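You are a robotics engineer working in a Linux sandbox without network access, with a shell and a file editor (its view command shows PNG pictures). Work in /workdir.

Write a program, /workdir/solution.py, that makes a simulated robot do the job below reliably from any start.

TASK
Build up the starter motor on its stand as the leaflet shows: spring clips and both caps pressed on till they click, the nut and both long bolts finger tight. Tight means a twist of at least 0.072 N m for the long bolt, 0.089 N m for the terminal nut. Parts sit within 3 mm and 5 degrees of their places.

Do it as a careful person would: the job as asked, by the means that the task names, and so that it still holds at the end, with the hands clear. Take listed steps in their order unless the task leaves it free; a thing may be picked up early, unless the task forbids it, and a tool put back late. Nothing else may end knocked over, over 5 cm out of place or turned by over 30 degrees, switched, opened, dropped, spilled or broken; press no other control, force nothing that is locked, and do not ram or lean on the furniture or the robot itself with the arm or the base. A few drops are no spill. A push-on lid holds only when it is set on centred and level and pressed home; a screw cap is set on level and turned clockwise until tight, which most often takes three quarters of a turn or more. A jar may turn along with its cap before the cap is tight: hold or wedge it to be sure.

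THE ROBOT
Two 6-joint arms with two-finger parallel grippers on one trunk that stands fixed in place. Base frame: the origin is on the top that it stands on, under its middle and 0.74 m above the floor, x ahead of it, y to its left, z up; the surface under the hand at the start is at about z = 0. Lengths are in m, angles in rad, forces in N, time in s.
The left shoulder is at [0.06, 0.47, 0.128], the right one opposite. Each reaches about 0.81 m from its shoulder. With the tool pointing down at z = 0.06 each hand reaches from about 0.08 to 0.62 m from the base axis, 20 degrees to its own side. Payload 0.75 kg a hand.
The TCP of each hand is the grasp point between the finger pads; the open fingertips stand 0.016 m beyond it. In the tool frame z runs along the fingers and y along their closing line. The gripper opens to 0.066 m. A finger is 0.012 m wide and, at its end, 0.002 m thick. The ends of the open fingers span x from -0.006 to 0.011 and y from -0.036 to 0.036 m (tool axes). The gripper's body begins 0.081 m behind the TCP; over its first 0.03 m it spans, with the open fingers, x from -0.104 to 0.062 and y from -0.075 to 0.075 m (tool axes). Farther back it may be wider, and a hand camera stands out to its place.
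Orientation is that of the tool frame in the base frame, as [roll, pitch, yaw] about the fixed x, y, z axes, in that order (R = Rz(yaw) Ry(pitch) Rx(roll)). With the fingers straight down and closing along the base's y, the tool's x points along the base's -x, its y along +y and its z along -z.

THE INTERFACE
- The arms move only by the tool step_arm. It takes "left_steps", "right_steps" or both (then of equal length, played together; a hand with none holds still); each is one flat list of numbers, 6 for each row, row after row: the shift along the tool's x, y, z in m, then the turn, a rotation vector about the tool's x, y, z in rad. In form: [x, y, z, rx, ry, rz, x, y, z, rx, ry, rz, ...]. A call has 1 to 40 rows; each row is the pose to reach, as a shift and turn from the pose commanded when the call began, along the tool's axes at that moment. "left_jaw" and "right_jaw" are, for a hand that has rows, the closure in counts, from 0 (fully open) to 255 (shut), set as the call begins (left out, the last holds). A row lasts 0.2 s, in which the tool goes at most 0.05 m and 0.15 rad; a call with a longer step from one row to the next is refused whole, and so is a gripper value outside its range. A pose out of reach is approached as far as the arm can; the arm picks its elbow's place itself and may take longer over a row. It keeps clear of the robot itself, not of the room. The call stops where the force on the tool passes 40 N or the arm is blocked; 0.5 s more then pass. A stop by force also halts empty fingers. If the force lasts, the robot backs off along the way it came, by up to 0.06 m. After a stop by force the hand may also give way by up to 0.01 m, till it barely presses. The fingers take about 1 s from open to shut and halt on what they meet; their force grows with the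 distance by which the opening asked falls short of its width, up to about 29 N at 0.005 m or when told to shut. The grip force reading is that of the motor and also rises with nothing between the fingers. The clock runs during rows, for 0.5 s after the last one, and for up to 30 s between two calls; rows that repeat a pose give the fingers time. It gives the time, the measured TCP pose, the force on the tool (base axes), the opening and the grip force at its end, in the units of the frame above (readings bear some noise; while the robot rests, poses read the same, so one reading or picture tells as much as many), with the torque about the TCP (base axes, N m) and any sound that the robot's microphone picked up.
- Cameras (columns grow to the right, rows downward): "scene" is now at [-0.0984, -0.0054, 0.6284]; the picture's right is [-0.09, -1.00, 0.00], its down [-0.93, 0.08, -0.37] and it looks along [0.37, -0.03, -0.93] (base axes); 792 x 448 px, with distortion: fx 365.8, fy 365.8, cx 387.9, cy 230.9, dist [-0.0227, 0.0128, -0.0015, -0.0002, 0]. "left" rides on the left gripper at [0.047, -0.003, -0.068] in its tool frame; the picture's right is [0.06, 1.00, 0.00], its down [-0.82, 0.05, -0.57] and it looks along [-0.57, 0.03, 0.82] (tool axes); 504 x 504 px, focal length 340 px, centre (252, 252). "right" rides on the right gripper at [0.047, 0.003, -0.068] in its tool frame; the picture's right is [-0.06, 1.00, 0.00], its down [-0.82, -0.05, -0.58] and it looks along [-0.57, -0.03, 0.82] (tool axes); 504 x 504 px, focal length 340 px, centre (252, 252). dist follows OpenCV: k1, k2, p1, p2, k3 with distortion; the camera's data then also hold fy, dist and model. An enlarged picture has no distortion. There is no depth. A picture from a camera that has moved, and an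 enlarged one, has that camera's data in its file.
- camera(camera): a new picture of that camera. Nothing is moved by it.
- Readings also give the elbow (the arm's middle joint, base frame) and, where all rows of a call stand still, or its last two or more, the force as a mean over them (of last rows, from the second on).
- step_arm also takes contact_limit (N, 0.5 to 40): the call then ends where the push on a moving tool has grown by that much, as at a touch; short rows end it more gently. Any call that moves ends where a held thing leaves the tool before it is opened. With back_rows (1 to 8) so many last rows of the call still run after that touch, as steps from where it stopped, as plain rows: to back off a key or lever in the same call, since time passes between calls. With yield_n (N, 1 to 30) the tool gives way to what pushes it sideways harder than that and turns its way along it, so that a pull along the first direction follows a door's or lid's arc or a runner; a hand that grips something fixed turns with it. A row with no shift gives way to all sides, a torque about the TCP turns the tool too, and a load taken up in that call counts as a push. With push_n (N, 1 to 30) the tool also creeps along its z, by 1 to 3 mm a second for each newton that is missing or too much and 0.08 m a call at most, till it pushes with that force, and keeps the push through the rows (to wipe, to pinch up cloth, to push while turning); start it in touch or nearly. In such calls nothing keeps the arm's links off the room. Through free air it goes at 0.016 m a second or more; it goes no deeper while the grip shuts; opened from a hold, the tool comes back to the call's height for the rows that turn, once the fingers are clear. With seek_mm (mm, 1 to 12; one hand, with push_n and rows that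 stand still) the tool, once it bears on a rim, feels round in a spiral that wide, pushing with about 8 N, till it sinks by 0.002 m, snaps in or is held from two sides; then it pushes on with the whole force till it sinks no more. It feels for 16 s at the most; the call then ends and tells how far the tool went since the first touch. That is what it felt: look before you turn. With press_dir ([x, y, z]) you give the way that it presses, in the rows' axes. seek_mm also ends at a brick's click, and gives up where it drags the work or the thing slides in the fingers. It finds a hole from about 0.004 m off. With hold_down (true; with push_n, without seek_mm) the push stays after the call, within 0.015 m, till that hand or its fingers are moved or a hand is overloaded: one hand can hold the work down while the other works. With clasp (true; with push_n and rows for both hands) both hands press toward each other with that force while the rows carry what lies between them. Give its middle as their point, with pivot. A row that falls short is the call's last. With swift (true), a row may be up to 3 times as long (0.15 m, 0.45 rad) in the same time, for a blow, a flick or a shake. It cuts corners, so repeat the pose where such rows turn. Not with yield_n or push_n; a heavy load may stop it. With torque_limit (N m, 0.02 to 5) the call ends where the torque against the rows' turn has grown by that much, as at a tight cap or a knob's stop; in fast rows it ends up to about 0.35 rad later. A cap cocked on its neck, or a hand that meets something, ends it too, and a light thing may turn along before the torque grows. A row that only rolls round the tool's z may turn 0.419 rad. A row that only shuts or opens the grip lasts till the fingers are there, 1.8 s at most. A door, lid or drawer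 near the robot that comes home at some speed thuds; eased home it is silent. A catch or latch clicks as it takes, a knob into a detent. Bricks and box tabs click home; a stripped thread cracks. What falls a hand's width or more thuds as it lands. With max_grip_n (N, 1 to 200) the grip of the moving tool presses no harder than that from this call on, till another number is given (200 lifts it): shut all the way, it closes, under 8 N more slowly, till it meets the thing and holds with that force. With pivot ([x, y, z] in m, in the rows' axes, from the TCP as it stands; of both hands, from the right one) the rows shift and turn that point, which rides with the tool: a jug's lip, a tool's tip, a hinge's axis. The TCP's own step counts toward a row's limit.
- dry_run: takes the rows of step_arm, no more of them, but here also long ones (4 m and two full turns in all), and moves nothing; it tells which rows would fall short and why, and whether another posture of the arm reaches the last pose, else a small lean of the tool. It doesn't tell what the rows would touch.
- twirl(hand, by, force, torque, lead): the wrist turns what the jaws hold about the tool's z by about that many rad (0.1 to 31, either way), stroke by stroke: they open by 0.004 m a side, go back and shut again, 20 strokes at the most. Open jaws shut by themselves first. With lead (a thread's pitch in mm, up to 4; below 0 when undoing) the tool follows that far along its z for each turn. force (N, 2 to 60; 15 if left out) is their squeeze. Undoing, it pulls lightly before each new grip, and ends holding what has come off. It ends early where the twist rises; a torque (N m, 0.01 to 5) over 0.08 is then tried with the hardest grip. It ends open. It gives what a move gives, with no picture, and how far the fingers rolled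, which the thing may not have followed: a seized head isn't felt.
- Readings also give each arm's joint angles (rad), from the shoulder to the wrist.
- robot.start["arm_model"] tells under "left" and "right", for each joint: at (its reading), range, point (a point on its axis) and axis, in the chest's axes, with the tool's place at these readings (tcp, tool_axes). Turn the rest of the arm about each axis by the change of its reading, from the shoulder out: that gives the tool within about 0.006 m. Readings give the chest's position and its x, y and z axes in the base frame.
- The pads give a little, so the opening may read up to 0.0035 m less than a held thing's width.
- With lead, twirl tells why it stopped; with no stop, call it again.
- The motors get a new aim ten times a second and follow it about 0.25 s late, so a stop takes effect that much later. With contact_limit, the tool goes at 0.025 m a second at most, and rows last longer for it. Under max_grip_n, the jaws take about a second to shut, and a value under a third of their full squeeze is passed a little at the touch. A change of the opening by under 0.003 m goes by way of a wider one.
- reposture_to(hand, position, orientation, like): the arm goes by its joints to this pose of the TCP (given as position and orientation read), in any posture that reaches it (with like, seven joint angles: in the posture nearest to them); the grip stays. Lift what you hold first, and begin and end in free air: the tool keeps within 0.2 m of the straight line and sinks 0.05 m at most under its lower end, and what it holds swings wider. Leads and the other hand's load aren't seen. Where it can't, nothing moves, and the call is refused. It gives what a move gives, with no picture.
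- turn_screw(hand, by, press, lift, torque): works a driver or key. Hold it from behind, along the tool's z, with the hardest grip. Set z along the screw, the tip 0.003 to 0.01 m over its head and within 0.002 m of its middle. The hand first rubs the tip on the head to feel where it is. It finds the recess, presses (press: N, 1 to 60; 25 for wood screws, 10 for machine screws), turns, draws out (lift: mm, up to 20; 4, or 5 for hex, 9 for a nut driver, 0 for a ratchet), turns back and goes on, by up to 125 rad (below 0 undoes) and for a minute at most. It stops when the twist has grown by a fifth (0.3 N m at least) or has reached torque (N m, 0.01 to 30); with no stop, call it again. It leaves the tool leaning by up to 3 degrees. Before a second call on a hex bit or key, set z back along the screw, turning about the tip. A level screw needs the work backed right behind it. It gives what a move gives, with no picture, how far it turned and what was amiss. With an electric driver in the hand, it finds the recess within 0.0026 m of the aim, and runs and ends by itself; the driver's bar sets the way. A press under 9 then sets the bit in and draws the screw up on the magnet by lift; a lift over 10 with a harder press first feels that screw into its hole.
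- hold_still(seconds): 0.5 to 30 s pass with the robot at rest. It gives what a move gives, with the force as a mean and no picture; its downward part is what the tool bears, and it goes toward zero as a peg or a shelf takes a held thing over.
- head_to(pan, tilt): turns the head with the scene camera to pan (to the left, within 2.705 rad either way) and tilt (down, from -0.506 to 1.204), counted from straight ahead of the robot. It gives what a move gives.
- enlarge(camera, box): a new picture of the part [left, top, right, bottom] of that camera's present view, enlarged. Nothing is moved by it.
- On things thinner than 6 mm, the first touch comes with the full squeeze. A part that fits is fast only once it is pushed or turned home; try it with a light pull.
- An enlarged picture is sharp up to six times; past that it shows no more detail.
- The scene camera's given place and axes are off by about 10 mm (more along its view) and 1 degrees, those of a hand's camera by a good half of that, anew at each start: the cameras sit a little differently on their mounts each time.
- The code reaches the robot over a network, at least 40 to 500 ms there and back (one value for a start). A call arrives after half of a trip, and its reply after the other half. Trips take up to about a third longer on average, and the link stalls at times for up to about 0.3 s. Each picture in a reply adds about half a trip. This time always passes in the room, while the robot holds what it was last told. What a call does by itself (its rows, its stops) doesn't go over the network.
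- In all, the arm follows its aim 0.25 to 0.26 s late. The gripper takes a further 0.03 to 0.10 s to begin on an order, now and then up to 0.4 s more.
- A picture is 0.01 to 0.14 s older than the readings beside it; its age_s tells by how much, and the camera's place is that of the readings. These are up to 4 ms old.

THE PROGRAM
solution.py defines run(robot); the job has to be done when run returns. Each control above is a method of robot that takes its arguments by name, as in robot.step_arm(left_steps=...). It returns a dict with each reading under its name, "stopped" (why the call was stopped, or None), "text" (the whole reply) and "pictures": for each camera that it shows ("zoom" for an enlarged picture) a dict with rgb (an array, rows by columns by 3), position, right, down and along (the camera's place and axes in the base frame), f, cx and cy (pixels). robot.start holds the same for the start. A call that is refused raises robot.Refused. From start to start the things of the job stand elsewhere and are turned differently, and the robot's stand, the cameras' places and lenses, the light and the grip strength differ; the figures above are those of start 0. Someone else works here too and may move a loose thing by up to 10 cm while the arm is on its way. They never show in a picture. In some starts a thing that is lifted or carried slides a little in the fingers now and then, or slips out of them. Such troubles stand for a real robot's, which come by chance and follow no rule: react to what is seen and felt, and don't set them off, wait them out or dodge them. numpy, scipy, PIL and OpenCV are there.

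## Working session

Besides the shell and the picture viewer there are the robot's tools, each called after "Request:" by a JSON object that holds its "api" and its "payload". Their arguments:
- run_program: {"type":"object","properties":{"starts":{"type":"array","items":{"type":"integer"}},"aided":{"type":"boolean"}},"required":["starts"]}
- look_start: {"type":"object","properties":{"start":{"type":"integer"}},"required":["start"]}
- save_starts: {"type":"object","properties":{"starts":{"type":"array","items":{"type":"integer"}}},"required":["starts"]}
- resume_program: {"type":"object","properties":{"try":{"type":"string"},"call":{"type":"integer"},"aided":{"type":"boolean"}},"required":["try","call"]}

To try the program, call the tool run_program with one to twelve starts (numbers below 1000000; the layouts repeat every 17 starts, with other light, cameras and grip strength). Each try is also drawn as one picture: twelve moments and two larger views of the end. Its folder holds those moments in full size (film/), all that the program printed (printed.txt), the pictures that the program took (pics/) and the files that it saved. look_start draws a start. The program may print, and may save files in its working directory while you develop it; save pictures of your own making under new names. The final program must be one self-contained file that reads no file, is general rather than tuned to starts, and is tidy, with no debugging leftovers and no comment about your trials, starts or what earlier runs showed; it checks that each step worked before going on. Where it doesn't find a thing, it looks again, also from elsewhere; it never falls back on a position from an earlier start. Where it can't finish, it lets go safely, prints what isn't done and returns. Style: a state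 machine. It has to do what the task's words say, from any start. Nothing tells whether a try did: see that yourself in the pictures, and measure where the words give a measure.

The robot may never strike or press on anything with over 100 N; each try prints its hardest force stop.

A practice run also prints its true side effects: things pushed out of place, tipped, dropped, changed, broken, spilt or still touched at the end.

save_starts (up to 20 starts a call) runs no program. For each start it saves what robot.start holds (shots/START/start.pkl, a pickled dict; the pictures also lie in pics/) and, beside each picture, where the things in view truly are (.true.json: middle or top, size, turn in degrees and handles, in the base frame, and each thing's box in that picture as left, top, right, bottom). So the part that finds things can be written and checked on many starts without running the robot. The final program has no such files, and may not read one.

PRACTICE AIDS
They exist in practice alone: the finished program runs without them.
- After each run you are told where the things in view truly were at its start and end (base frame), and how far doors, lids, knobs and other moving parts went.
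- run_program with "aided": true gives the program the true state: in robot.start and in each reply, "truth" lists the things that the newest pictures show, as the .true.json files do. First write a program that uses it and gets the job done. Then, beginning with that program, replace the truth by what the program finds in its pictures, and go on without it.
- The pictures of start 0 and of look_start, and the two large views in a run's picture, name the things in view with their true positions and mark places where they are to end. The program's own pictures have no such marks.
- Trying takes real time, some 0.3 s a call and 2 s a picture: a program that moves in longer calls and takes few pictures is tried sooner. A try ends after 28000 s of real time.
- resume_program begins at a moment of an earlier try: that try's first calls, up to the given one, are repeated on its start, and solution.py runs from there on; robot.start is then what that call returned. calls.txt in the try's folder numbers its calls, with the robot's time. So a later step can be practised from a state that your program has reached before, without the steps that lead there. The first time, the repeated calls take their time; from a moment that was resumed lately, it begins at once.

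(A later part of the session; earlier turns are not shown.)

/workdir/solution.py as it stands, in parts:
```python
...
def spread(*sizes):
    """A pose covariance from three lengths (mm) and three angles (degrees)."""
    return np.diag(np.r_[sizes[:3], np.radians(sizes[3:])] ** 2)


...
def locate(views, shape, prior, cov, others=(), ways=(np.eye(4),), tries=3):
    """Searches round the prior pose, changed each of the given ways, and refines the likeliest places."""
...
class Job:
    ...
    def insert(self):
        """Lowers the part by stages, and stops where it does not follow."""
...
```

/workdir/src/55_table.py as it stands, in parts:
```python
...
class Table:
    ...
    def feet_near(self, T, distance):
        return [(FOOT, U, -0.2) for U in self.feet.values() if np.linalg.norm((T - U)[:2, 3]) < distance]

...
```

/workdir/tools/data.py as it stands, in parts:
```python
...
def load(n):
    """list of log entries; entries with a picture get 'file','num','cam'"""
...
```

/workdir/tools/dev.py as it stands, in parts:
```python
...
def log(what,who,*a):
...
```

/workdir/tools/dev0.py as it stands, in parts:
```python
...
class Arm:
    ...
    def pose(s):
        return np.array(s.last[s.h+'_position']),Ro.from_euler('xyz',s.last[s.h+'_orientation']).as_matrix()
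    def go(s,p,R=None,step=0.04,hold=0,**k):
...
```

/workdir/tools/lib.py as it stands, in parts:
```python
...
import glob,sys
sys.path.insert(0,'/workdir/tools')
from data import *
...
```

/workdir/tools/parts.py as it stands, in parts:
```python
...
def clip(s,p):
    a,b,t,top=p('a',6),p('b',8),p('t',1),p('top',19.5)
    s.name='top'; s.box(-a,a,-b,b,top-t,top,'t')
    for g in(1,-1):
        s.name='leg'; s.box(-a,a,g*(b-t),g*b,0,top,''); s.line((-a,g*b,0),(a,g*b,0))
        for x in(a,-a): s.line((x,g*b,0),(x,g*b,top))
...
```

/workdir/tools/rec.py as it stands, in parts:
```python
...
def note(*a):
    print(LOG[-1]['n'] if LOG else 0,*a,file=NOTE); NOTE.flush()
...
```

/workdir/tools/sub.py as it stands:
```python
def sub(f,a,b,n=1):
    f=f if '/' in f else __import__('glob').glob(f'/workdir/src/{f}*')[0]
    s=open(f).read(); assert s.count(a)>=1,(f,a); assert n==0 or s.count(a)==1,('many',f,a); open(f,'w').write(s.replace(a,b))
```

```bash
cd /workdir; grep -n "def roll" -A22 src/50_arm.py; python - <<'E'
import pickle,re,numpy as np
for r in ('127','138'):
    d=f'/workdir/runs/035_start{r}'; L={e['n']:e for e in pickle.load(open(d+'/log.pkl','rb'))}
    N=[int(l.split()[0]) for l in open(d+'/note.txt') if 'twisted' in l]
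    prev=None
    for n in N:
        if prev!=n-1:
            print('\n',r,end=' '); e=L[n-1]['reply']; q0=e['right_joint angles'][-1]; print(f"[stop {e['right_wrist_torque'][2]:.2f} g{e['right_grip_force']:.0f}]",end=' ')
        e=L[n]['reply']; print(f"{e['right_joint angles'][-1]-q0:.3f}:{e['right_wrist_torque'][2]:.2f}",end=' '); prev=n
E
```

```text
379:    def roll(self, angle, pace, **options):
380-        """Turns the wrist alone, so many rad a row; tells whether it went all the way."""
381-        turns = np.linspace(0, angle, int(abs(angle) / pace) + 2)[1:]
382-        rows = np.c_[np.zeros((len(turns), 5)), turns].ravel().tolist()
383-        reply = self.robot.step_arm(**{self.side + "_steps": rows}, **options)
384-        self.command = self.command @ flat(0, 0, 0, angle)
385-        self.take(reply)
386-        if reply["stopped"] or "out of reach" in reply["text"]:
387-            self.regain_command()
388-            return False
389-        return True
390-
391-    def objections(self, path):
392-        """Which of these joint angles the robot's own guard would not let the arm reach."""
393-        over = self.raised(path[0], 170, 200) or path[:1]
394-        lead_in, steps = list(np.linspace(self.q, over[-1], 7)[1:]), [np.zeros(6)]
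395-        for q in lead_in + list(path):
396-            step = twist(inv(self.command) @ self.chain(q)[0])
397-            other_way = step[3:] * (1 - 2 * np.pi / (np.linalg.norm(step[3:]) + 1e-9))
398-            steps.append(np.r_[step[:3] / 1000, min(step[3:], other_way, key=lambda turn: np.linalg.norm(turn - steps[-1][3:]))])
399-        answer = self.robot.dry_run(**{self.side + "_steps": np.ravel(steps[1:]).tolist()})["text"]
400-        short = re.search(r"fall short: row ([\d, ]+)", answer)
401-        log("guard", self, answer)

 127 [stop -0.02 g33] 0.011:0.10 0.028:0.18 0.048:0.20 
 127 [stop 0.02 g33] 0.013:0.15 0.034:0.13 0.051:0.15 0.072:0.16 0.089:0.12 0.109:0.13 0.131:0.15 0.149:0.11 0.166:0.14 0.189:0.12 
 127 [stop 0.01 g33] 0.011:0.14 0.028:0.15 0.047:0.19 
 138 [stop -0.08 g30] 0.011:0.09 0.025:0.27 
 138 [stop -0.06 g30] 0.011:0.17 0.035:0.17 0.051:0.19 
 138 [stop -0.01 g30] 0.009:0.15 0.028:0.15 0.049:0.14 0.070:0.18 0.087:0.13 0.110:0.15 0.131:0.17 0.148:0.15 0.169:0.16 0.190:0.15 
```

```bash
cd /workdir && python tools/final.py && cp solution.py final_036.py && wc solution.py && sed -n 1,32p solution.py && tail -8 solution.py && grep -n "log(\|checkpoint\|# dev\|open(\|pickle\|truth\|start [0-9]\|run 0" solution.py | grep -v "np.log" ; awk 'length>130' solution.py | wc -l; python -c "import ast;ast.parse(open('/workdir/solution.py').read())"; grep -n "#" solution.py | cut -c1-150 | wc -l
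```

```text
attrs never read set()
left over []
2186 lines, longest 131
  2185  14429 112423 solution.py
"""Builds up the starter motor on its stand, in the leaflet's order.

The head's camera finds the stand and the loose parts. Each hand's camera then fits edge models to the part,
to the fingers and to the motor, which also teaches the arm where it truly is. Job, at the end of this file,
is the state machine:

    prepare > survey > choose > examine > plan > approach > grasp > size_up > bring > align > insert
    > (press) > release > verify > (poke | tighten > stroke) > book > choose ... > finish

A state whose check fails leads to recover, and from there to survey, search, inspect, size_up or set_down.
"""
import re
from contextlib import suppress
from dataclasses import dataclass
from functools import cached_property, lru_cache
from itertools import islice, product

import cv2
import numpy as np
from scipy.optimize import linear_sum_assignment
from scipy.spatial import ConvexHull
from scipy.spatial.transform import Rotation
from scipy.stats import siegelslopes


# ---------------------------------------------------------------- poses (lengths in mm)

def pose(at=(0, 0, 0), turn=(0, 0, 0)):
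    """A 4 x 4 pose from a place and a rotation vector."""
    T = np.eye(4)
    T[:3, :3] = cv2.Rodrigues(np.array(turn, float))[0]
    T[:3, 3] = at
        self.level = np.clip(self.offset(fit.T)[1] + 0.5, 0, step.proud)
        stuck = step.click and not self.clicked and self.failures % 3 >= 2
        return not stuck and self.accept(fit.T) or self.plan


def run(robot):
    job = Job(robot)
    job.run(job.prepare)
2
52
```

```bash
cd /workdir && awk 'length>130{print NR": "$0}' solution.py; grep -n "#" solution.py | grep -v "# ------" | sed 's/.*#/#/' | tr '\n' ' '
```

```text
1334:         return [(shape, T, -0.2) for shape, T in things if np.linalg.norm((T - part.T)[:2, 3]) < 130] + self.feet_near(part.T, 170)
1445:             fit = locate([view], kind.shape, ground, spread(off, off, 1, 0.4, 0.4, 10), self.feet_near(ground, 170), ways, tries=4)
# Each part's frame lies under its middle as it stands. The stand's frame lies on the table under the # motor's axis, with the solenoid toward -y. # its ears alone tell how it is turned # the ends of its legs are small, yet tell most about its lean # the tool's pose on the part # the least and most that the fingers may stay apart on it # whether the part can be fitted in this grip, or has to be set down and taken anew # whether the fingers have to come along their own length, and not from straight above # see View.tint # between the fingers # height of the fingertips on it # degrees after which it looks the same again; 0 if it is round # the hand's turns on it in degrees, where not any will do # of a square part, which can be gripped across as well # how far from its axis it is gripped # where it lies across the fingers # tall parts are held aslant, or the arm could not lift them over the motor # N # blocks that stand out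 of its round body, see Room.put # how it may lie when it has fallen over: its tilt and its spin in degrees # the height on it at which it is pinched then, and its least and most width there # where else it can be taken to be moved: x, y, z, the hand's turn in degrees and the width # with the least score # the part that gives it its place; None for the stand # x, y, z and yaw on that part # how far above its seat it may first touch # the ways that the hand may face there in degrees, where not any will do # how far above its seat it rests before it is pressed or screwed home # from how far above that it finds its way alone # N m that count as tight # the share of its edges that show # how many points of them are in view # the pose by the pictures alone # and its covariance # how far it lies from the prior pose, in squared spreads # N m for each rad # the least height of a way across the table # with elbow or wrist straight the arm cannot be steered # sightings that a closer look did not bear out # heard since the last part was fitted, less those that came undone 
```

```bash
cd /workdir && python - <<'E'
import sys; sys.path.insert(0,'/workdir/tools')
from sub import sub
sub('55','''        return [(shape, T, -0.2) for shape, T in things if np.linalg.norm((T - part.T)[:2, 3]) < 130] + self.feet_near(part.T, 170)
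''','''        near = [(shape, T, -0.2) for shape, T in things if np.linalg.norm((T - part.T)[:2, 3]) < 130]
        return near + self.feet_near(part.T, 170)
''')
sub('55','''            fit = locate([view], kind.shape, ground, spread(off, off, 1, 0.4, 0.4, 10), self.feet_near(ground, 170), ways, tries=4)
''','''            doubt = spread(off, off, 1, 0.4, 0.4, 10)
            fit = locate([view], kind.shape, ground, doubt, self.feet_near(ground, 170), ways, tries=4)
''')
E
grep -n -B8 -A6 "doubt = spread(off, off, 1, 0.4" src/55_table.py; python tools/final.py && cp solution.py final_036.py
```

```text
165-    def sightings(self, view, kind, count, fallen):
166-        """Where parts of this kind seem to stand, or to lie, in one view, each with how well it fits."""
167-        found, lies = [], list(kind.lies(10))[bool(kind.lean):None if fallen else 1]
168-        places = [at for at in patches(view, kind.tint, kind.radius, kind.radius if fallen else 0.6 * kind.height)[:80]
169-                  if not self.room.screens(at, view.T[:3, 3])]
170-        off = 2 + (max(kind.radius, kind.height / 2) if fallen else kind.radius) / 4
171-        for at, ways in product(places[:count + 4], lies):
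172-            ground = flat(*at[:2])
173:            doubt = spread(off, off, 1, 0.4, 0.4, 10)
174-            fit = locate([view], kind.shape, ground, doubt, self.feet_near(ground, 170), ways, tries=4)
175-            share, tint = silhouette(view, kind.shape, fit.T)
176-            merit = fit.score + share - 0.4 * np.linalg.norm((tint - kind.tint) / (0.3, 0.2, 1.5))
177-            merit -= 0.2 * sum(part.kind is kind and apart(part, Part(kind, fit.T)) < 0 for part in self.refuted)
178-            if fit.score > 0.35 and share > 0.5 and merit > 0.9:
179-                T = fit.T if tilt_of(fit.T) > 0.6 else flat(*fit.T[:2, 3], 0, yaw_of(fit.T))
attrs never read set()
left over []
2188 lines, longest 130
```

Request:
{"api": "run_program", "payload": {"starts": [139,140,141,142,143,144,145,146,147,148,149,150]}}

```text
start 139: the program ran to its end; ended at 1381 s after 729 calls; force stops 0; side effects: none; picture: runs/036_start139/film.png
truly, at the start (base frame, m): drive pinion middle [0.262, 0.168, 0.022], turned -78.0 degrees; round centre plate middle [0.381, 0.244, 0.01], turned -119.0 degrees; field housing middle [0.178, 0.181, 0.032], turned -89.0 degrees; small armature middle [0.26, -0.253, 0.093], turned -90.0 degrees; strapped brush holder middle [0.168, 0.289, 0.008], turned -85.0 degrees; thrust collar middle [0.002, 0.153, 0.004], turned -69.0 degrees; eared end cover middle [0.04, 0.292, 0.023], turned -97.0 degrees; copper brush middle [0.044, -0.144, 0.008], turned -68.0 degrees; copper brush middle [0.171, -0.214, 0.008], turned -83.0 degrees; copper brush middle [0.177, -0.265, 0.008], turned -102.0 degrees; copper brush middle [0.136, -0.292, 0.008], turned -95.0 degrees; spring clip middle [0.13, -0.22, 0.012], turned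 -76.0 degrees; spring clip middle [0.106, -0.178, 0.012], turned -102.0 degrees; spring clip middle [0.074, -0.302, 0.012], turned -59.0 degrees; spring clip middle [0.186, -0.363, 0.012], turned -74.0 degrees; long bolt middle [0.26, -0.31, 0.063], turned -90.0 degrees
truly, at the end (base frame, m): drive pinion middle [0.185, 0.005, 0.056], turned -112.0 degrees; round centre plate middle [0.185, 0.005, 0.088], turned 155.0 degrees; field housing middle [0.185, 0.005, 0.114], turned -93.0 degrees; small armature middle [0.185, 0.005, 0.101], turned -54.0 degrees; strapped brush holder middle [0.186, -0.013, 0.149], turned -90.0 degrees; thrust collar middle [0.185, 0.005, 0.173], turned -40.0 degrees; eared end cover middle [0.185, 0.005, 0.172], turned -90.0 degrees; copper brush middle [0.171, -0.008, 0.157], turned 45.0 degrees; copper brush middle [0.2, -0.01, 0.157], turned -45.0 degrees; copper brush middle [0.2, 0.02, 0.157], turned 45.0 degrees; copper brush middle [0.171, 0.02, 0.157], turned 135.0 degrees; spring clip middle [0.201, -0.01, 0.161], turned -45.0 degrees; spring clip middle [0.171, -0.01, 0.161], turned -136.0 degrees; spring clip middle [0.171, 0.021, 0.161], turned 134.0 degrees; spring clip middle [0.201, 0.02, 0.161], turned 45.0 degrees; long bolt middle [0.142, 0.005, 0.132], turned -74.0 degrees
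Trouble: the drive pinion is not where it was.
The motor is built up.

start 140: the program ran to its end; ended at 1465 s after 733 calls; force stops 0; side effects: none; picture: runs/036_start140/film.png
truly, at the start (base frame, m): drive pinion middle [0.348, 0.055, 0.022], turned -119.0 degrees; round centre plate middle [0.279, 0.264, 0.01], turned -67.0 degrees; field housing middle [0.186, 0.17, 0.032], turned -91.0 degrees; small armature middle [0.26, -0.253, 0.093], turned -90.0 degrees; strapped brush holder middle [0.167, 0.335, 0.008], turned -94.0 degrees; thrust collar middle [0.042, 0.084, 0.004], turned -90.0 degrees; eared end cover middle [0.032, 0.309, 0.023], turned -85.0 degrees; copper brush middle [0.285, -0.184, 0.008], turned -127.0 degrees; copper brush middle [0.209, -0.143, 0.008], turned -82.0 degrees; copper brush middle [0.162, -0.178, 0.008], turned -97.0 degrees; copper brush middle [0.055, -0.314, 0.008], turned -89.0 degrees; spring clip middle [0.049, -0.055, 0.012], turned -96.0 degrees; spring clip middle [0.033, -0.209, 0.012], turned -93.0 degrees; spring clip middle [-0.014, -0.221, 0.012], turned -109.0 degrees; spring clip middle [0.145, -0.279, 0.012], turned -104.0 degrees; long bolt middle [0.26, -0.31, 0.063], turned -90.0 degrees
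truly, at the end (base frame, m): field housing middle [0.186, 0.006, 0.114], turned -96.0 degrees; small armature middle [0.185, 0.005, 0.101], turned -86.0 degrees; strapped brush holder middle [0.185, -0.012, 0.149], turned -90.0 degrees; thrust collar middle [0.185, 0.005, 0.173], turned 154.0 degrees; eared end cover middle [0.185, 0.005, 0.172], turned 90.0 degrees; copper brush middle [0.171, -0.009, 0.157], turned -135.0 degrees; copper brush middle [0.199, -0.009, 0.157], turned -45.0 degrees; copper brush middle [0.17, 0.021, 0.157], turned -45.0 degrees; copper brush middle [0.198, 0.02, 0.157], turned 45.0 degrees; spring clip middle [0.2, -0.009, 0.161], turned -45.0 degrees; spring clip middle [0.17, 0.021, 0.161], turned 135.0 degrees; spring clip middle [0.2, 0.021, 0.161], turned 45.0 degrees; spring clip middle [0.17, -0.009, 0.161], turned -135.0 degrees; long bolt middle [0.228, 0.005, 0.132], turned -118.0 degrees; long bolt middle [0.142, 0.005, 0.132], turned -136.0 degrees; terminal nut middle [0.185, -0.057, 0.155], turned 178.0 degrees
Trouble: the brush holder is not where it was.
The motor is built up.

start 141: the program ran to its end; ended at 1177 s after 704 calls; force stops 0; side effects: none; picture: runs/036_start141/film.png
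truly, at the start (base frame, m): drive pinion middle [0.357, 0.16, 0.022], turned -87.0 degrees; round centre plate middle [0.276, 0.193, 0.01], turned -112.0 degrees; field housing middle [0.184, 0.152, 0.032], turned -90.0 degrees; small armature middle [0.26, -0.253, 0.093], turned -90.0 degrees; strapped brush holder middle [0.162, 0.297, 0.008], turned -85.0 degrees; thrust collar middle [0.089, 0.211, 0.004], turned -78.0 degrees; eared end cover middle [0.046, 0.302, 0.023], turned -89.0 degrees; copper brush middle [0.248, -0.175, 0.008], turned -61.0 degrees; copper brush middle [0.033, -0.135, 0.008], turned -65.0 degrees; copper brush middle [0.193, -0.2, 0.008], turned -73.0 degrees; copper brush middle [0.197, -0.252, 0.008], turned -64.0 degrees; spring clip middle [-0.014, -0.116, 0.012], turned -53.0 degrees; spring clip middle [0.021, -0.191, 0.012], turned -88.0 degrees; spring clip middle [0.165, -0.249, 0.012], turned -79.0 degrees; spring clip middle [0.067, -0.321, 0.012], turned -104.0 degrees; long bolt middle [0.26, -0.31, 0.063], turned -90.0 degrees
truly, at the end (base frame, m): drive pinion middle [0.185, 0.005, 0.056], turned -120.0 degrees; round centre plate middle [0.185, 0.005, 0.088], turned -141.0 degrees; field housing middle [0.185, 0.004, 0.114], turned -94.0 degrees; small armature middle [0.185, 0.005, 0.101], turned -51.0 degrees; strapped brush holder middle [0.185, -0.013, 0.149], turned -90.0 degrees; thrust collar middle [0.186, 0.005, 0.173], turned -77.0 degrees; eared end cover middle [0.185, 0.005, 0.172], turned 90.0 degrees; copper brush middle [0.2, 0.019, 0.157], turned -135.0 degrees; copper brush middle [0.171, 0.02, 0.157], turned -45.0 degrees; copper brush middle [0.171, -0.01, 0.157], turned 44.0 degrees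; copper brush middle [0.2, -0.009, 0.157], turned -45.0 degrees; spring clip middle [0.2, -0.01, 0.161], turned 135.0 degrees; spring clip middle [0.17, -0.01, 0.161], turned -136.0 degrees; spring clip middle [0.2, 0.02, 0.161], turned 45.0 degrees; spring clip middle [0.17, 0.02, 0.161], turned 135.0 degrees; long bolt middle [0.228, 0.005, 0.132], turned -108.0 degrees
The motor is built up.

start 142: the program ran to its end; ended at 1364 s after 757 calls; force stops 0; side effects: none; picture: runs/036_start142/film.png
truly, at the start (base frame, m): drive pinion middle [0.298, 0.153, 0.022], turned -77.0 degrees; round centre plate middle [0.28, 0.286, 0.01], turned -101.0 degrees; field housing middle [0.193, 0.15, 0.032], turned -93.0 degrees; small armature middle [0.26, -0.253, 0.093], turned -90.0 degrees; strapped brush holder middle [0.16, 0.312, 0.008], turned -95.0 degrees; thrust collar middle [0.037, 0.103, 0.004], turned -66.0 degrees; eared end cover middle [0.028, 0.272, 0.023], turned -90.0 degrees; copper brush middle [0.119, -0.218, 0.008], turned -101.0 degrees; copper brush middle [0.049, -0.252, 0.008], turned -65.0 degrees; copper brush middle [0.188, -0.209, 0.008], turned -58.0 degrees; copper brush middle [0.164, -0.244, 0.008], turned -53.0 degrees; spring clip middle [0.192, -0.146, 0.012], turned -52.0 degrees; spring clip middle [0.181, -0.292, 0.012], turned -52.0 degrees; spring clip middle [0.017, -0.261, 0.012], turned -97.0 degrees; spring clip middle [0.086, -0.223, 0.012], turned -133.0 degrees; long bolt middle [0.26, -0.31, 0.063], turned -90.0 degrees
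truly, at the end (base frame, m): round centre plate middle [0.184, 0.005, 0.088], turned -108.0 degrees; field housing middle [0.184, 0.005, 0.114], turned -81.0 degrees; small armature middle [0.184, 0.005, 0.101], turned -54.0 degrees; strapped brush holder middle [0.184, -0.014, 0.149], turned -90.0 degrees; thrust collar middle [0.185, 0.005, 0.173], turned 171.0 degrees; eared end cover middle [0.184, 0.005, 0.172], turned -90.0 degrees; copper brush middle [0.169, -0.009, 0.157], turned -135.0 degrees; copper brush middle [0.198, -0.009, 0.157], turned -45.0 degrees; copper brush middle [0.171, 0.019, 0.157], turned 135.0 degrees; copper brush middle [0.197, 0.019, 0.157], turned 45.0 degrees; spring clip middle [0.199, -0.011, 0.161], turned 135.0 degrees; spring clip middle [0.169, -0.011, 0.161], turned -135.0 degrees; spring clip middle [0.169, 0.02, 0.161], turned 135.0 degrees; spring clip middle [0.199, 0.02, 0.161], turned 45.0 degrees; long bolt middle [0.142, 0.005, 0.132], turned -70.0 degrees; long bolt middle [0.228, 0.005, 0.132], turned -148.0 degrees
Trouble: the field housing is not where it was.
Trouble: the left arm stopped short: stopped in row 9 (left hand): the held thing left the tool; the commanded pose is now the measured one.
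Trouble: the left arm stopped short: stopped in row 4 (left hand): the held thing left the tool; the commanded pose is now the measured one.
The motor is built up.

start 143: the program ran to its end; ended at 1221 s after 756 calls; force stops 0; side effects: none; picture: runs/036_start143/film.png
truly, at the start (base frame, m): drive pinion middle [0.307, 0.183, 0.022], turned -77.0 degrees; round centre plate middle [0.277, 0.301, 0.01], turned -87.0 degrees; field housing middle [0.174, 0.167, 0.032], turned -60.0 degrees; small armature middle [0.26, -0.253, 0.093], turned -90.0 degrees; strapped brush holder middle [0.161, 0.297, 0.008], turned -85.0 degrees; thrust collar middle [0.098, 0.127, 0.004], turned -79.0 degrees; eared end cover middle [0.043, 0.307, 0.023], turned -114.0 degrees; copper brush middle [0.054, -0.148, 0.008], turned -76.0 degrees; copper brush middle [0.255, -0.189, 0.008], turned -71.0 degrees; copper brush middle [0.057, -0.182, 0.008], turned -93.0 degrees; copper brush middle [0.194, -0.271, 0.008], turned -113.0 degrees; spring clip middle [0.048, -0.082, 0.012], turned -85.0 degrees; spring clip middle [0.177, -0.179, 0.012], turned -91.0 degrees; spring clip middle [0.079, -0.297, 0.012], turned -97.0 degrees; spring clip middle [0.201, -0.403, 0.012], turned -65.0 degrees; long bolt middle [0.26, -0.31, 0.063], turned -90.0 degrees
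truly, at the end (base frame, m): drive pinion middle [0.185, 0.005, 0.056], turned -84.0 degrees; field housing middle [0.185, 0.006, 0.114], turned -63.0 degrees; small armature middle [0.185, 0.005, 0.101], turned -90.0 degrees; strapped brush holder middle [0.185, -0.012, 0.149], turned -90.0 degrees; thrust collar middle [0.186, 0.005, 0.173], turned -22.0 degrees; eared end cover middle [0.185, 0.005, 0.172], turned 90.0 degrees; copper brush middle [0.17, -0.008, 0.157], turned -135.0 degrees; copper brush middle [0.17, 0.02, 0.157], turned -45.0 degrees; copper brush middle [0.198, -0.008, 0.157], turned -45.0 degrees; copper brush middle [0.197, 0.02, 0.157], turned 45.0 degrees; spring clip middle [0.2, -0.009, 0.161], turned -45.0 degrees; spring clip middle [0.2, 0.022, 0.161], turned -135.0 degrees; spring clip middle [0.169, 0.021, 0.161], turned 135.0 degrees; spring clip middle [0.169, -0.009, 0.161], turned -135.0 degrees; long bolt middle [0.142, 0.005, 0.132], turned -75.0 degrees; long bolt middle [0.228, 0.005, 0.132], turned -151.0 degrees
The motor is built up.

start 144: the program ran to its end; ended at 1174 s after 734 calls; force stops 0; side effects: none; picture: runs/036_start144/film.png
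truly, at the start (base frame, m): drive pinion middle [0.243, 0.161, 0.022], turned -97.0 degrees; round centre plate middle [0.322, 0.256, 0.01], turned -70.0 degrees; field housing middle [0.157, 0.153, 0.032], turned -117.0 degrees; small armature middle [0.26, -0.253, 0.093], turned -90.0 degrees; strapped brush holder middle [0.161, 0.297, 0.008], turned -85.0 degrees; thrust collar middle [0.084, 0.053, 0.004], turned -90.0 degrees; eared end cover middle [0.036, 0.241, 0.023], turned -102.0 degrees; copper brush middle [0.184, -0.184, 0.008], turned -95.0 degrees; copper brush middle [0.047, -0.154, 0.008], turned -129.0 degrees; copper brush middle [0.183, -0.256, 0.008], turned -69.0 degrees; copper brush middle [0.175, -0.315, 0.008], turned -73.0 degrees; spring clip middle [0.04, -0.115, 0.012], turned -99.0 degrees; spring clip middle [0.154, -0.212, 0.012], turned -48.0 degrees; spring clip middle [0.159, -0.347, 0.012], turned -117.0 degrees; spring clip middle [0.083, -0.222, 0.012], turned -78.0 degrees; long bolt middle [0.26, -0.31, 0.063], turned -90.0 degrees
truly, at the end (base frame, m): drive pinion middle [0.185, 0.005, 0.056], turned -127.0 degrees; round centre plate middle [0.185, 0.005, 0.088], turned -97.0 degrees; field housing middle [0.184, 0.004, 0.114], turned -117.0 degrees; small armature middle [0.184, 0.005, 0.101], turned -49.0 degrees; strapped brush holder middle [0.185, -0.014, 0.149], turned -90.0 degrees; thrust collar middle [0.184, 0.005, 0.173], turned -92.0 degrees; eared end cover middle [0.185, 0.005, 0.172], turned -90.0 degrees; copper brush middle [0.17, 0.02, 0.157], turned 135.0 degrees; copper brush middle [0.17, -0.01, 0.157], turned -135.0 degrees; copper brush middle [0.199, 0.019, 0.157], turned 45.0 degrees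; copper brush middle [0.199, -0.01, 0.157], turned -45.0 degrees; spring clip middle [0.17, -0.011, 0.161], turned 45.0 degrees; spring clip middle [0.2, -0.011, 0.161], turned -44.0 degrees; spring clip middle [0.2, 0.02, 0.161], turned 45.0 degrees; spring clip middle [0.17, 0.02, 0.161], turned 135.0 degrees; long bolt middle [0.228, 0.005, 0.132], turned -113.0 degrees
The motor is built up.

start 145: the program ran to its end; ended at 1224 s after 718 calls; force stops 0; side effects: none; picture: runs/036_start145/film.png
truly, at the start (base frame, m): drive pinion middle [0.278, 0.13, 0.022], turned -76.0 degrees; round centre plate middle [0.266, 0.281, 0.01], turned -86.0 degrees; field housing middle [0.196, 0.159, 0.032], turned -100.0 degrees; small armature middle [0.26, -0.253, 0.093], turned -90.0 degrees; strapped brush holder middle [0.162, 0.297, 0.008], turned -85.0 degrees; thrust collar middle [0.054, 0.16, 0.004], turned -87.0 degrees; eared end cover middle [0.048, 0.248, 0.023], turned -103.0 degrees; copper brush middle [0.143, -0.207, 0.008], turned -136.0 degrees; copper brush middle [0.185, -0.187, 0.008], turned -94.0 degrees; copper brush middle [0.204, -0.158, 0.008], turned -51.0 degrees; copper brush middle [0.164, -0.274, 0.008], turned -87.0 degrees; spring clip middle [0.126, -0.147, 0.012], turned -84.0 degrees; spring clip middle [0.033, -0.191, 0.012], turned -85.0 degrees; spring clip middle [0.095, -0.276, 0.012], turned -87.0 degrees; spring clip middle [0.188, -0.326, 0.012], turned -70.0 degrees; long bolt middle [0.26, -0.31, 0.063], turned -90.0 degrees
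truly, at the end (base frame, m): drive pinion middle [0.185, 0.005, 0.056], turned -109.0 degrees; round centre plate middle [0.185, 0.005, 0.088], turned -112.0 degrees; field housing middle [0.185, 0.006, 0.114], turned -108.0 degrees; small armature middle [0.185, 0.005, 0.101], turned -60.0 degrees; strapped brush holder middle [0.185, -0.012, 0.149], turned -90.0 degrees; thrust collar middle [0.184, 0.005, 0.173], turned -86.0 degrees; eared end cover middle [0.185, 0.005, 0.172], turned -90.0 degrees; copper brush middle [0.199, 0.02, 0.157], turned 45.0 degrees; copper brush middle [0.17, -0.008, 0.157], turned 45.0 degrees; copper brush middle [0.2, -0.008, 0.157], turned 135.0 degrees; copper brush middle [0.17, 0.021, 0.157], turned -45.0 degrees; spring clip middle [0.17, -0.009, 0.161], turned -135.0 degrees; spring clip middle [0.2, 0.021, 0.161], turned 45.0 degrees; spring clip middle [0.2, -0.009, 0.161], turned -45.0 degrees; spring clip middle [0.17, 0.021, 0.161], turned 135.0 degrees; long bolt middle [0.228, 0.005, 0.132], turned -119.0 degrees
The motor is built up.

start 146: the program ran to its end; ended at 1278 s after 766 calls; force stops 0; side effects: none; picture: runs/036_start146/film.png
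truly, at the start (base frame, m): drive pinion middle [0.294, 0.094, 0.022], turned -58.0 degrees; round centre plate middle [0.352, 0.244, 0.01], turned -93.0 degrees; field housing middle [0.177, 0.161, 0.032], turned -86.0 degrees; small armature middle [0.26, -0.253, 0.093], turned -90.0 degrees; strapped brush holder middle [0.169, 0.312, 0.008], turned -90.0 degrees; thrust collar middle [0.079, 0.055, 0.004], turned -122.0 degrees; eared end cover middle [0.047, 0.247, 0.023], turned -101.0 degrees; copper brush middle [0.273, -0.144, 0.008], turned -103.0 degrees; copper brush middle [0.186, -0.279, 0.008], turned -99.0 degrees; copper brush middle [0.207, -0.2, 0.008], turned -68.0 degrees; copper brush middle [0.192, -0.352, 0.008], turned -42.0 degrees; spring clip middle [0.068, -0.204, 0.012], turned -57.0 degrees; spring clip middle [0.074, -0.139, 0.012], turned -73.0 degrees; spring clip middle [0.127, -0.236, 0.012], turned -92.0 degrees; spring clip middle [0.131, -0.28, 0.012], turned -90.0 degrees; long bolt middle [0.26, -0.31, 0.063], turned -90.0 degrees
truly, at the end (base frame, m): drive pinion middle [0.185, 0.005, 0.056], turned -60.0 degrees; round centre plate middle [0.185, 0.005, 0.088], turned -127.0 degrees; field housing middle [0.185, 0.005, 0.114], turned -89.0 degrees; small armature middle [0.185, 0.005, 0.101], turned -65.0 degrees; strapped brush holder middle [0.185, -0.013, 0.149], turned -90.0 degrees; thrust collar middle [0.185, 0.004, 0.173], turned -23.0 degrees; eared end cover middle [0.185, 0.004, 0.172], turned -90.0 degrees; copper brush middle [0.171, 0.02, 0.157], turned 135.0 degrees; copper brush middle [0.198, 0.02, 0.157], turned 45.0 degrees; copper brush middle [0.2, -0.008, 0.157], turned 135.0 degrees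; copper brush middle [0.171, -0.01, 0.157], turned 45.0 degrees; spring clip middle [0.2, 0.021, 0.161], turned 45.0 degrees; spring clip middle [0.17, 0.021, 0.161], turned -45.0 degrees; spring clip middle [0.17, -0.01, 0.161], turned -135.0 degrees; spring clip middle [0.201, -0.01, 0.161], turned -45.0 degrees; long bolt middle [0.228, 0.005, 0.132], turned -134.0 degrees
The motor is built up.

start 147: the program ran to its end; ended at 1518 s after 751 calls; force stops 0; side effects: none; picture: runs/036_start147/film.png
truly, at the start (base frame, m): drive pinion middle [0.278, 0.129, 0.022], turned -102.0 degrees; round centre plate middle [0.276, 0.255, 0.01], turned -82.0 degrees; field housing middle [0.152, 0.149, 0.032], turned -82.0 degrees; small armature middle [0.26, -0.253, 0.093], turned -90.0 degrees; strapped brush holder middle [0.17, 0.329, 0.008], turned -91.0 degrees; thrust collar middle [0.084, 0.217, 0.004], turned -59.0 degrees; eared end cover middle [0.049, 0.297, 0.023], turned -90.0 degrees; copper brush middle [0.171, -0.142, 0.008], turned -109.0 degrees; copper brush middle [0.221, -0.165, 0.008], turned -105.0 degrees; copper brush middle [0.159, -0.197, 0.008], turned -106.0 degrees; copper brush middle [0.174, -0.263, 0.008], turned -101.0 degrees; spring clip middle [0.134, -0.157, 0.012], turned -79.0 degrees; spring clip middle [0.173, -0.298, 0.012], turned -77.0 degrees; spring clip middle [0.195, -0.208, 0.012], turned -133.0 degrees; spring clip middle [0.091, -0.244, 0.012], turned -96.0 degrees; long bolt middle [0.26, -0.31, 0.063], turned -90.0 degrees
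truly, at the end (base frame, m): drive pinion middle [0.185, 0.005, 0.056], turned -126.0 degrees; round centre plate middle [0.185, 0.005, 0.088], turned -112.0 degrees; field housing middle [0.184, 0.005, 0.114], turned -88.0 degrees; small armature middle [0.185, 0.005, 0.101], turned -43.0 degrees; strapped brush holder middle [0.185, -0.012, 0.149], turned -90.0 degrees; thrust collar middle [0.185, 0.005, 0.173], turned -67.0 degrees; eared end cover middle [0.185, 0.005, 0.172], turned -90.0 degrees; copper brush middle [0.17, 0.02, 0.157], turned 135.0 degrees; copper brush middle [0.198, 0.02, 0.157], turned 45.0 degrees; copper brush middle [0.17, -0.009, 0.157], turned -135.0 degrees; copper brush middle [0.199, -0.009, 0.157], turned 135.0 degrees; spring clip middle [0.169, 0.021, 0.161], turned 135.0 degrees; spring clip middle [0.169, -0.009, 0.161], turned -136.0 degrees; spring clip middle [0.2, -0.009, 0.161], turned -45.0 degrees; spring clip middle [0.2, 0.021, 0.161], turned 45.0 degrees; long bolt middle [0.142, 0.005, 0.132], turned -135.0 degrees
The motor is built up.

start 148: the program ran to its end; ended at 1355 s after 761 calls; force stops 0; side effects: none; picture: runs/036_start148/film.png
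truly, at the start (base frame, m): drive pinion middle [0.264, 0.173, 0.022], turned -78.0 degrees; round centre plate middle [0.27, 0.277, 0.01], turned -84.0 degrees; field housing middle [0.184, 0.185, 0.032], turned -83.0 degrees; small armature middle [0.26, -0.253, 0.093], turned -90.0 degrees; strapped brush holder middle [0.168, 0.325, 0.008], turned -90.0 degrees; thrust collar middle [0.012, 0.105, 0.004], turned -73.0 degrees; eared end cover middle [0.048, 0.289, 0.023], turned -90.0 degrees; copper brush middle [0.125, -0.186, 0.008], turned -114.0 degrees; copper brush middle [0.07, -0.154, 0.008], turned -93.0 degrees; copper brush middle [0.252, -0.187, 0.008], turned -77.0 degrees; copper brush middle [0.144, -0.337, 0.008], turned -85.0 degrees; spring clip middle [0.15, -0.245, 0.012], turned -52.0 degrees; spring clip middle [0.136, -0.142, 0.012], turned -113.0 degrees; spring clip middle [0.2, -0.28, 0.012], turned -95.0 degrees; spring clip middle [0.058, -0.355, 0.012], turned -97.0 degrees; long bolt middle [0.26, -0.31, 0.063], turned -90.0 degrees
truly, at the end (base frame, m): drive pinion middle [0.185, 0.005, 0.056], turned -136.0 degrees; round centre plate middle [0.185, 0.005, 0.088], turned -139.0 degrees; field housing middle [0.186, 0.005, 0.114], turned -87.0 degrees; small armature middle [0.185, 0.005, 0.101], turned -59.0 degrees; strapped brush holder middle [0.185, -0.013, 0.149], turned -90.0 degrees; thrust collar middle [0.185, 0.004, 0.173], turned 68.0 degrees; eared end cover middle [0.185, 0.005, 0.172], turned -90.0 degrees; copper brush middle [0.17, -0.009, 0.157], turned 45.0 degrees; copper brush middle [0.199, 0.02, 0.157], turned 45.0 degrees; copper brush middle [0.199, -0.008, 0.157], turned 135.0 degrees; copper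 brush middle [0.17, 0.02, 0.157], turned -45.0 degrees; spring clip middle [0.2, 0.021, 0.161], turned 45.0 degrees; spring clip middle [0.17, 0.021, 0.161], turned 135.0 degrees; spring clip middle [0.17, -0.01, 0.161], turned -136.0 degrees; spring clip middle [0.2, -0.01, 0.161], turned -45.0 degrees; long bolt middle [0.142, 0.005, 0.132], turned -89.0 degrees
The motor is built up.

start 149: the program ran to its end; ended at 1308 s after 725 calls; force stops 0; side effects: none; picture: runs/036_start149/film.png
truly, at the start (base frame, m): drive pinion middle [0.352, 0.148, 0.022], turned -62.0 degrees; round centre plate middle [0.363, 0.237, 0.01], turned -94.0 degrees; field housing middle [0.144, 0.149, 0.032], turned -90.0 degrees; small armature middle [0.26, -0.253, 0.093], turned -90.0 degrees; strapped brush holder middle [0.168, 0.314, 0.008], turned -87.0 degrees; thrust collar middle [0.051, 0.059, 0.004], turned -121.0 degrees; eared end cover middle [0.048, 0.241, 0.023], turned -95.0 degrees; copper brush middle [0.264, -0.159, 0.008], turned -73.0 degrees; copper brush middle [0.173, -0.262, 0.008], turned -80.0 degrees; copper brush middle [0.146, -0.259, 0.008], turned -93.0 degrees; copper brush middle [0.127, -0.3, 0.008], turned -114.0 degrees; spring clip middle [0.156, -0.208, 0.012], turned -83.0 degrees; spring clip middle [0.095, -0.2, 0.012], turned -110.0 degrees; spring clip middle [-0.016, -0.26, 0.012], turned -93.0 degrees; spring clip middle [0.157, -0.379, 0.012], turned -118.0 degrees; long bolt middle [0.26, -0.31, 0.063], turned -90.0 degrees
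truly, at the end (base frame, m): field housing middle [0.184, 0.006, 0.114], turned -93.0 degrees; small armature middle [0.185, 0.005, 0.101], turned -96.0 degrees; strapped brush holder middle [0.185, -0.013, 0.149], turned -90.0 degrees; thrust collar middle [0.185, 0.005, 0.173], turned 178.0 degrees; eared end cover middle [0.185, 0.005, 0.172], turned -90.0 degrees; copper brush middle [0.199, 0.02, 0.157], turned -135.0 degrees; copper brush middle [0.17, -0.009, 0.157], turned -135.0 degrees; copper brush middle [0.2, -0.009, 0.157], turned -45.0 degrees; copper brush middle [0.171, 0.02, 0.157], turned 135.0 degrees; spring clip middle [0.17, 0.021, 0.161], turned -45.0 degrees; spring clip middle [0.17, -0.01, 0.161], turned -136.0 degrees; spring clip middle [0.2, 0.021, 0.161], turned 45.0 degrees; spring clip middle [0.2, -0.01, 0.161], turned -45.0 degrees; long bolt middle [0.142, 0.005, 0.132], turned -96.0 degrees; long bolt middle [0.228, 0.005, 0.132], turned -179.0 degrees; terminal nut middle [0.185, -0.057, 0.155], turned 133.0 degrees
Trouble: the drive pinion is not where it was.
Trouble: the centre plate is no longer in the hand.
The motor is built up.

start 150: the program ran to its end; ended at 1229 s after 760 calls; force stops 0; side effects: none; picture: runs/036_start150/film.png
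truly, at the start (base frame, m): drive pinion middle [0.271, 0.149, 0.022], turned -98.0 degrees; round centre plate middle [0.28, 0.313, 0.01], turned -84.0 degrees; field housing middle [0.163, 0.189, 0.032], turned -91.0 degrees; small armature middle [0.26, -0.253, 0.093], turned -90.0 degrees; strapped brush holder middle [0.162, 0.297, 0.008], turned -85.0 degrees; thrust collar middle [0.026, 0.102, 0.004], turned -109.0 degrees; eared end cover middle [0.043, 0.314, 0.023], turned -103.0 degrees; copper brush middle [0.198, -0.194, 0.008], turned -67.0 degrees; copper brush middle [0.132, -0.178, 0.008], turned -71.0 degrees; copper brush middle [0.125, -0.236, 0.008], turned -50.0 degrees; copper brush middle [0.165, -0.382, 0.008], turned -99.0 degrees; spring clip middle [0.036, -0.092, 0.012], turned -94.0 degrees; spring clip middle [0.028, -0.182, 0.012], turned -54.0 degrees; spring clip middle [0.162, -0.27, 0.012], turned -111.0 degrees; spring clip middle [0.206, -0.388, 0.012], turned -91.0 degrees; long bolt middle [0.26, -0.31, 0.063], turned -90.0 degrees
truly, at the end (base frame, m): round centre plate middle [0.185, 0.004, 0.088], turned -176.0 degrees; field housing middle [0.186, 0.004, 0.114], turned -95.0 degrees; small armature middle [0.185, 0.004, 0.101], turned -66.0 degrees; strapped brush holder middle [0.186, -0.013, 0.149], turned -90.0 degrees; thrust collar middle [0.185, 0.004, 0.173], turned 129.0 degrees; eared end cover middle [0.185, 0.005, 0.172], turned 90.0 degrees; copper brush middle [0.171, -0.01, 0.157], turned 45.0 degrees; copper brush middle [0.2, 0.02, 0.157], turned 45.0 degrees; copper brush middle [0.171, 0.019, 0.157], turned 135.0 degrees; copper brush middle [0.199, -0.009, 0.157], turned 135.0 degrees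; spring clip middle [0.201, 0.02, 0.161], turned -134.0 degrees; spring clip middle [0.17, -0.01, 0.161], turned -135.0 degrees; spring clip middle [0.17, 0.02, 0.161], turned 135.0 degrees; spring clip middle [0.201, -0.01, 0.161], turned -44.0 degrees; long bolt middle [0.142, 0.005, 0.133], turned -71.0 degrees; long bolt middle [0.228, 0.005, 0.132], turned -168.0 degrees
Trouble: the centre plate is not where it was.
Trouble: the right arm stopped short: stopped in row 8 (right hand): the held thing left the tool; the commanded pose is now the measured one.
The motor is built up.
```

```bash
cd /workdir; ls runs/036_start142 runs/036_start142/film | tr '\n' ' '; ls runs/036_start142/pics | tail -4; sed -n '1,3p;60,64p' runs/036_start142/calls.txt; python - <<'E'
import glob,cv2,numpy as np,os
ims=[]
for d in sorted(glob.glob('/workdir/runs/036_*')):
    f=sorted(glob.glob(d+'/pics/*right.png'),key=lambda f:int(os.path.basename(f).split('_')[0]))[-1]
    im=cv2.imread(f); im=np.clip(255*(im/255.)**0.75,0,255).astype(np.uint8)[20:420,52:452].copy()
    cv2.putText(im,d[-3:],(4,18),0,0.6,(255,255,255),2); ims.append(cv2.resize(im,(360,360)))
cv2.imwrite('/tmp/ends036.png',np.vstack([np.hstack(ims[i:i+4]) for i in (0,4,8)]))
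E
```

```text
runs/036_start142: calls.txt film film.png pics printed.txt solution.py  runs/036_start142/film: 00_0s.png 01_46s.png 02_91s.png 03_138s.png 04_224s.png 05_316s.png 06_485s.png 07_675s.png 08_833s.png 09_974s.png 10_1207s.png 11_1364s.png 802_right.json
802_right.png
813_right.json
813_right.png
1 1.4 s head_to
2 2.3 s reposture_to
3 4.0 s step_arm
60 107.5 s step_arm
61 108.5 s step_arm
62 109.9 s step_arm
63 111.6 s step_arm
64 111.8 s camera
```

View /tmp/ends036.png

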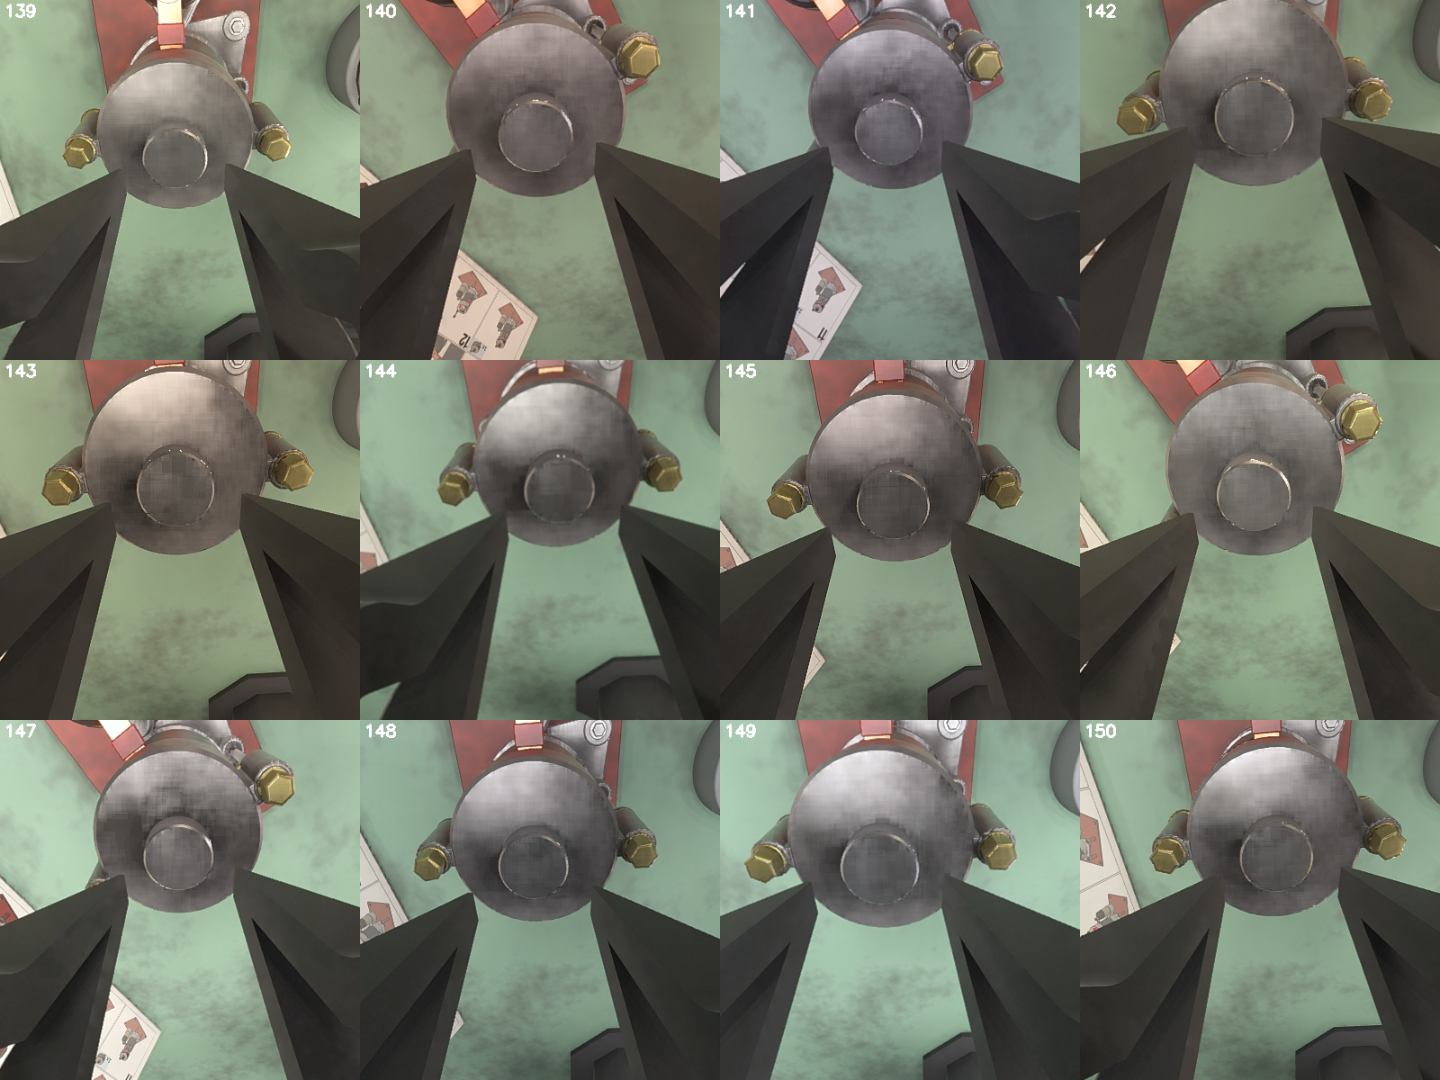

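```bash
cd /workdir && python - <<'E'
import glob,cv2,numpy as np,os,json
ims=[]
for d in sorted(glob.glob('/workdir/runs/036_*')):
    fs=sorted(glob.glob(d+'/pics/*right.png'),key=lambda f:int(os.path.basename(f).split('_')[0]))
    P=[np.array(json.load(open(f[:-3]+'json'))['position']) for f in fs]
    k=max(i for i,p in enumerate(P) if p[2]<0.2)      # last picture low over the table: the grey cap lifted
    k=max(i for i in range(k) if P[i][2]>0.24)         # the one before at the motor: the red cap
    a=cv2.imread(fs[k]); a=cv2.resize(np.clip(255*(a/255.)**0.75,0,255).astype(np.uint8)[90:350,122:382],(220,220))
    b=cv2.imread(sorted(glob.glob(d+'/film/11_*'))[0]); h,w=b.shape[:2]
    r=(b[...,2].astype(int)-b[...,1]>35)[int(.42*h):int(.65*h),int(.4*w):int(.58*w)]; y,x=np.argwhere(r).mean(0).astype(int)+(int(.42*h),int(.4*w))
    s=int(w*0.07); b=cv2.resize(b[y-int(1.45*s):y+int(.55*s),x-s:x+s],(220,220),interpolation=cv2.INTER_CUBIC)
    im=np.hstack([a,b]); cv2.putText(im,d[-3:],(4,18),0,0.6,(255,255,255),2); ims.append(im)
cv2.imwrite('/tmp/caps036.png',np.vstack([np.hstack(ims[i:i+3]) for i in (0,3,6,9)]))
E
```

```text
(no output)
```

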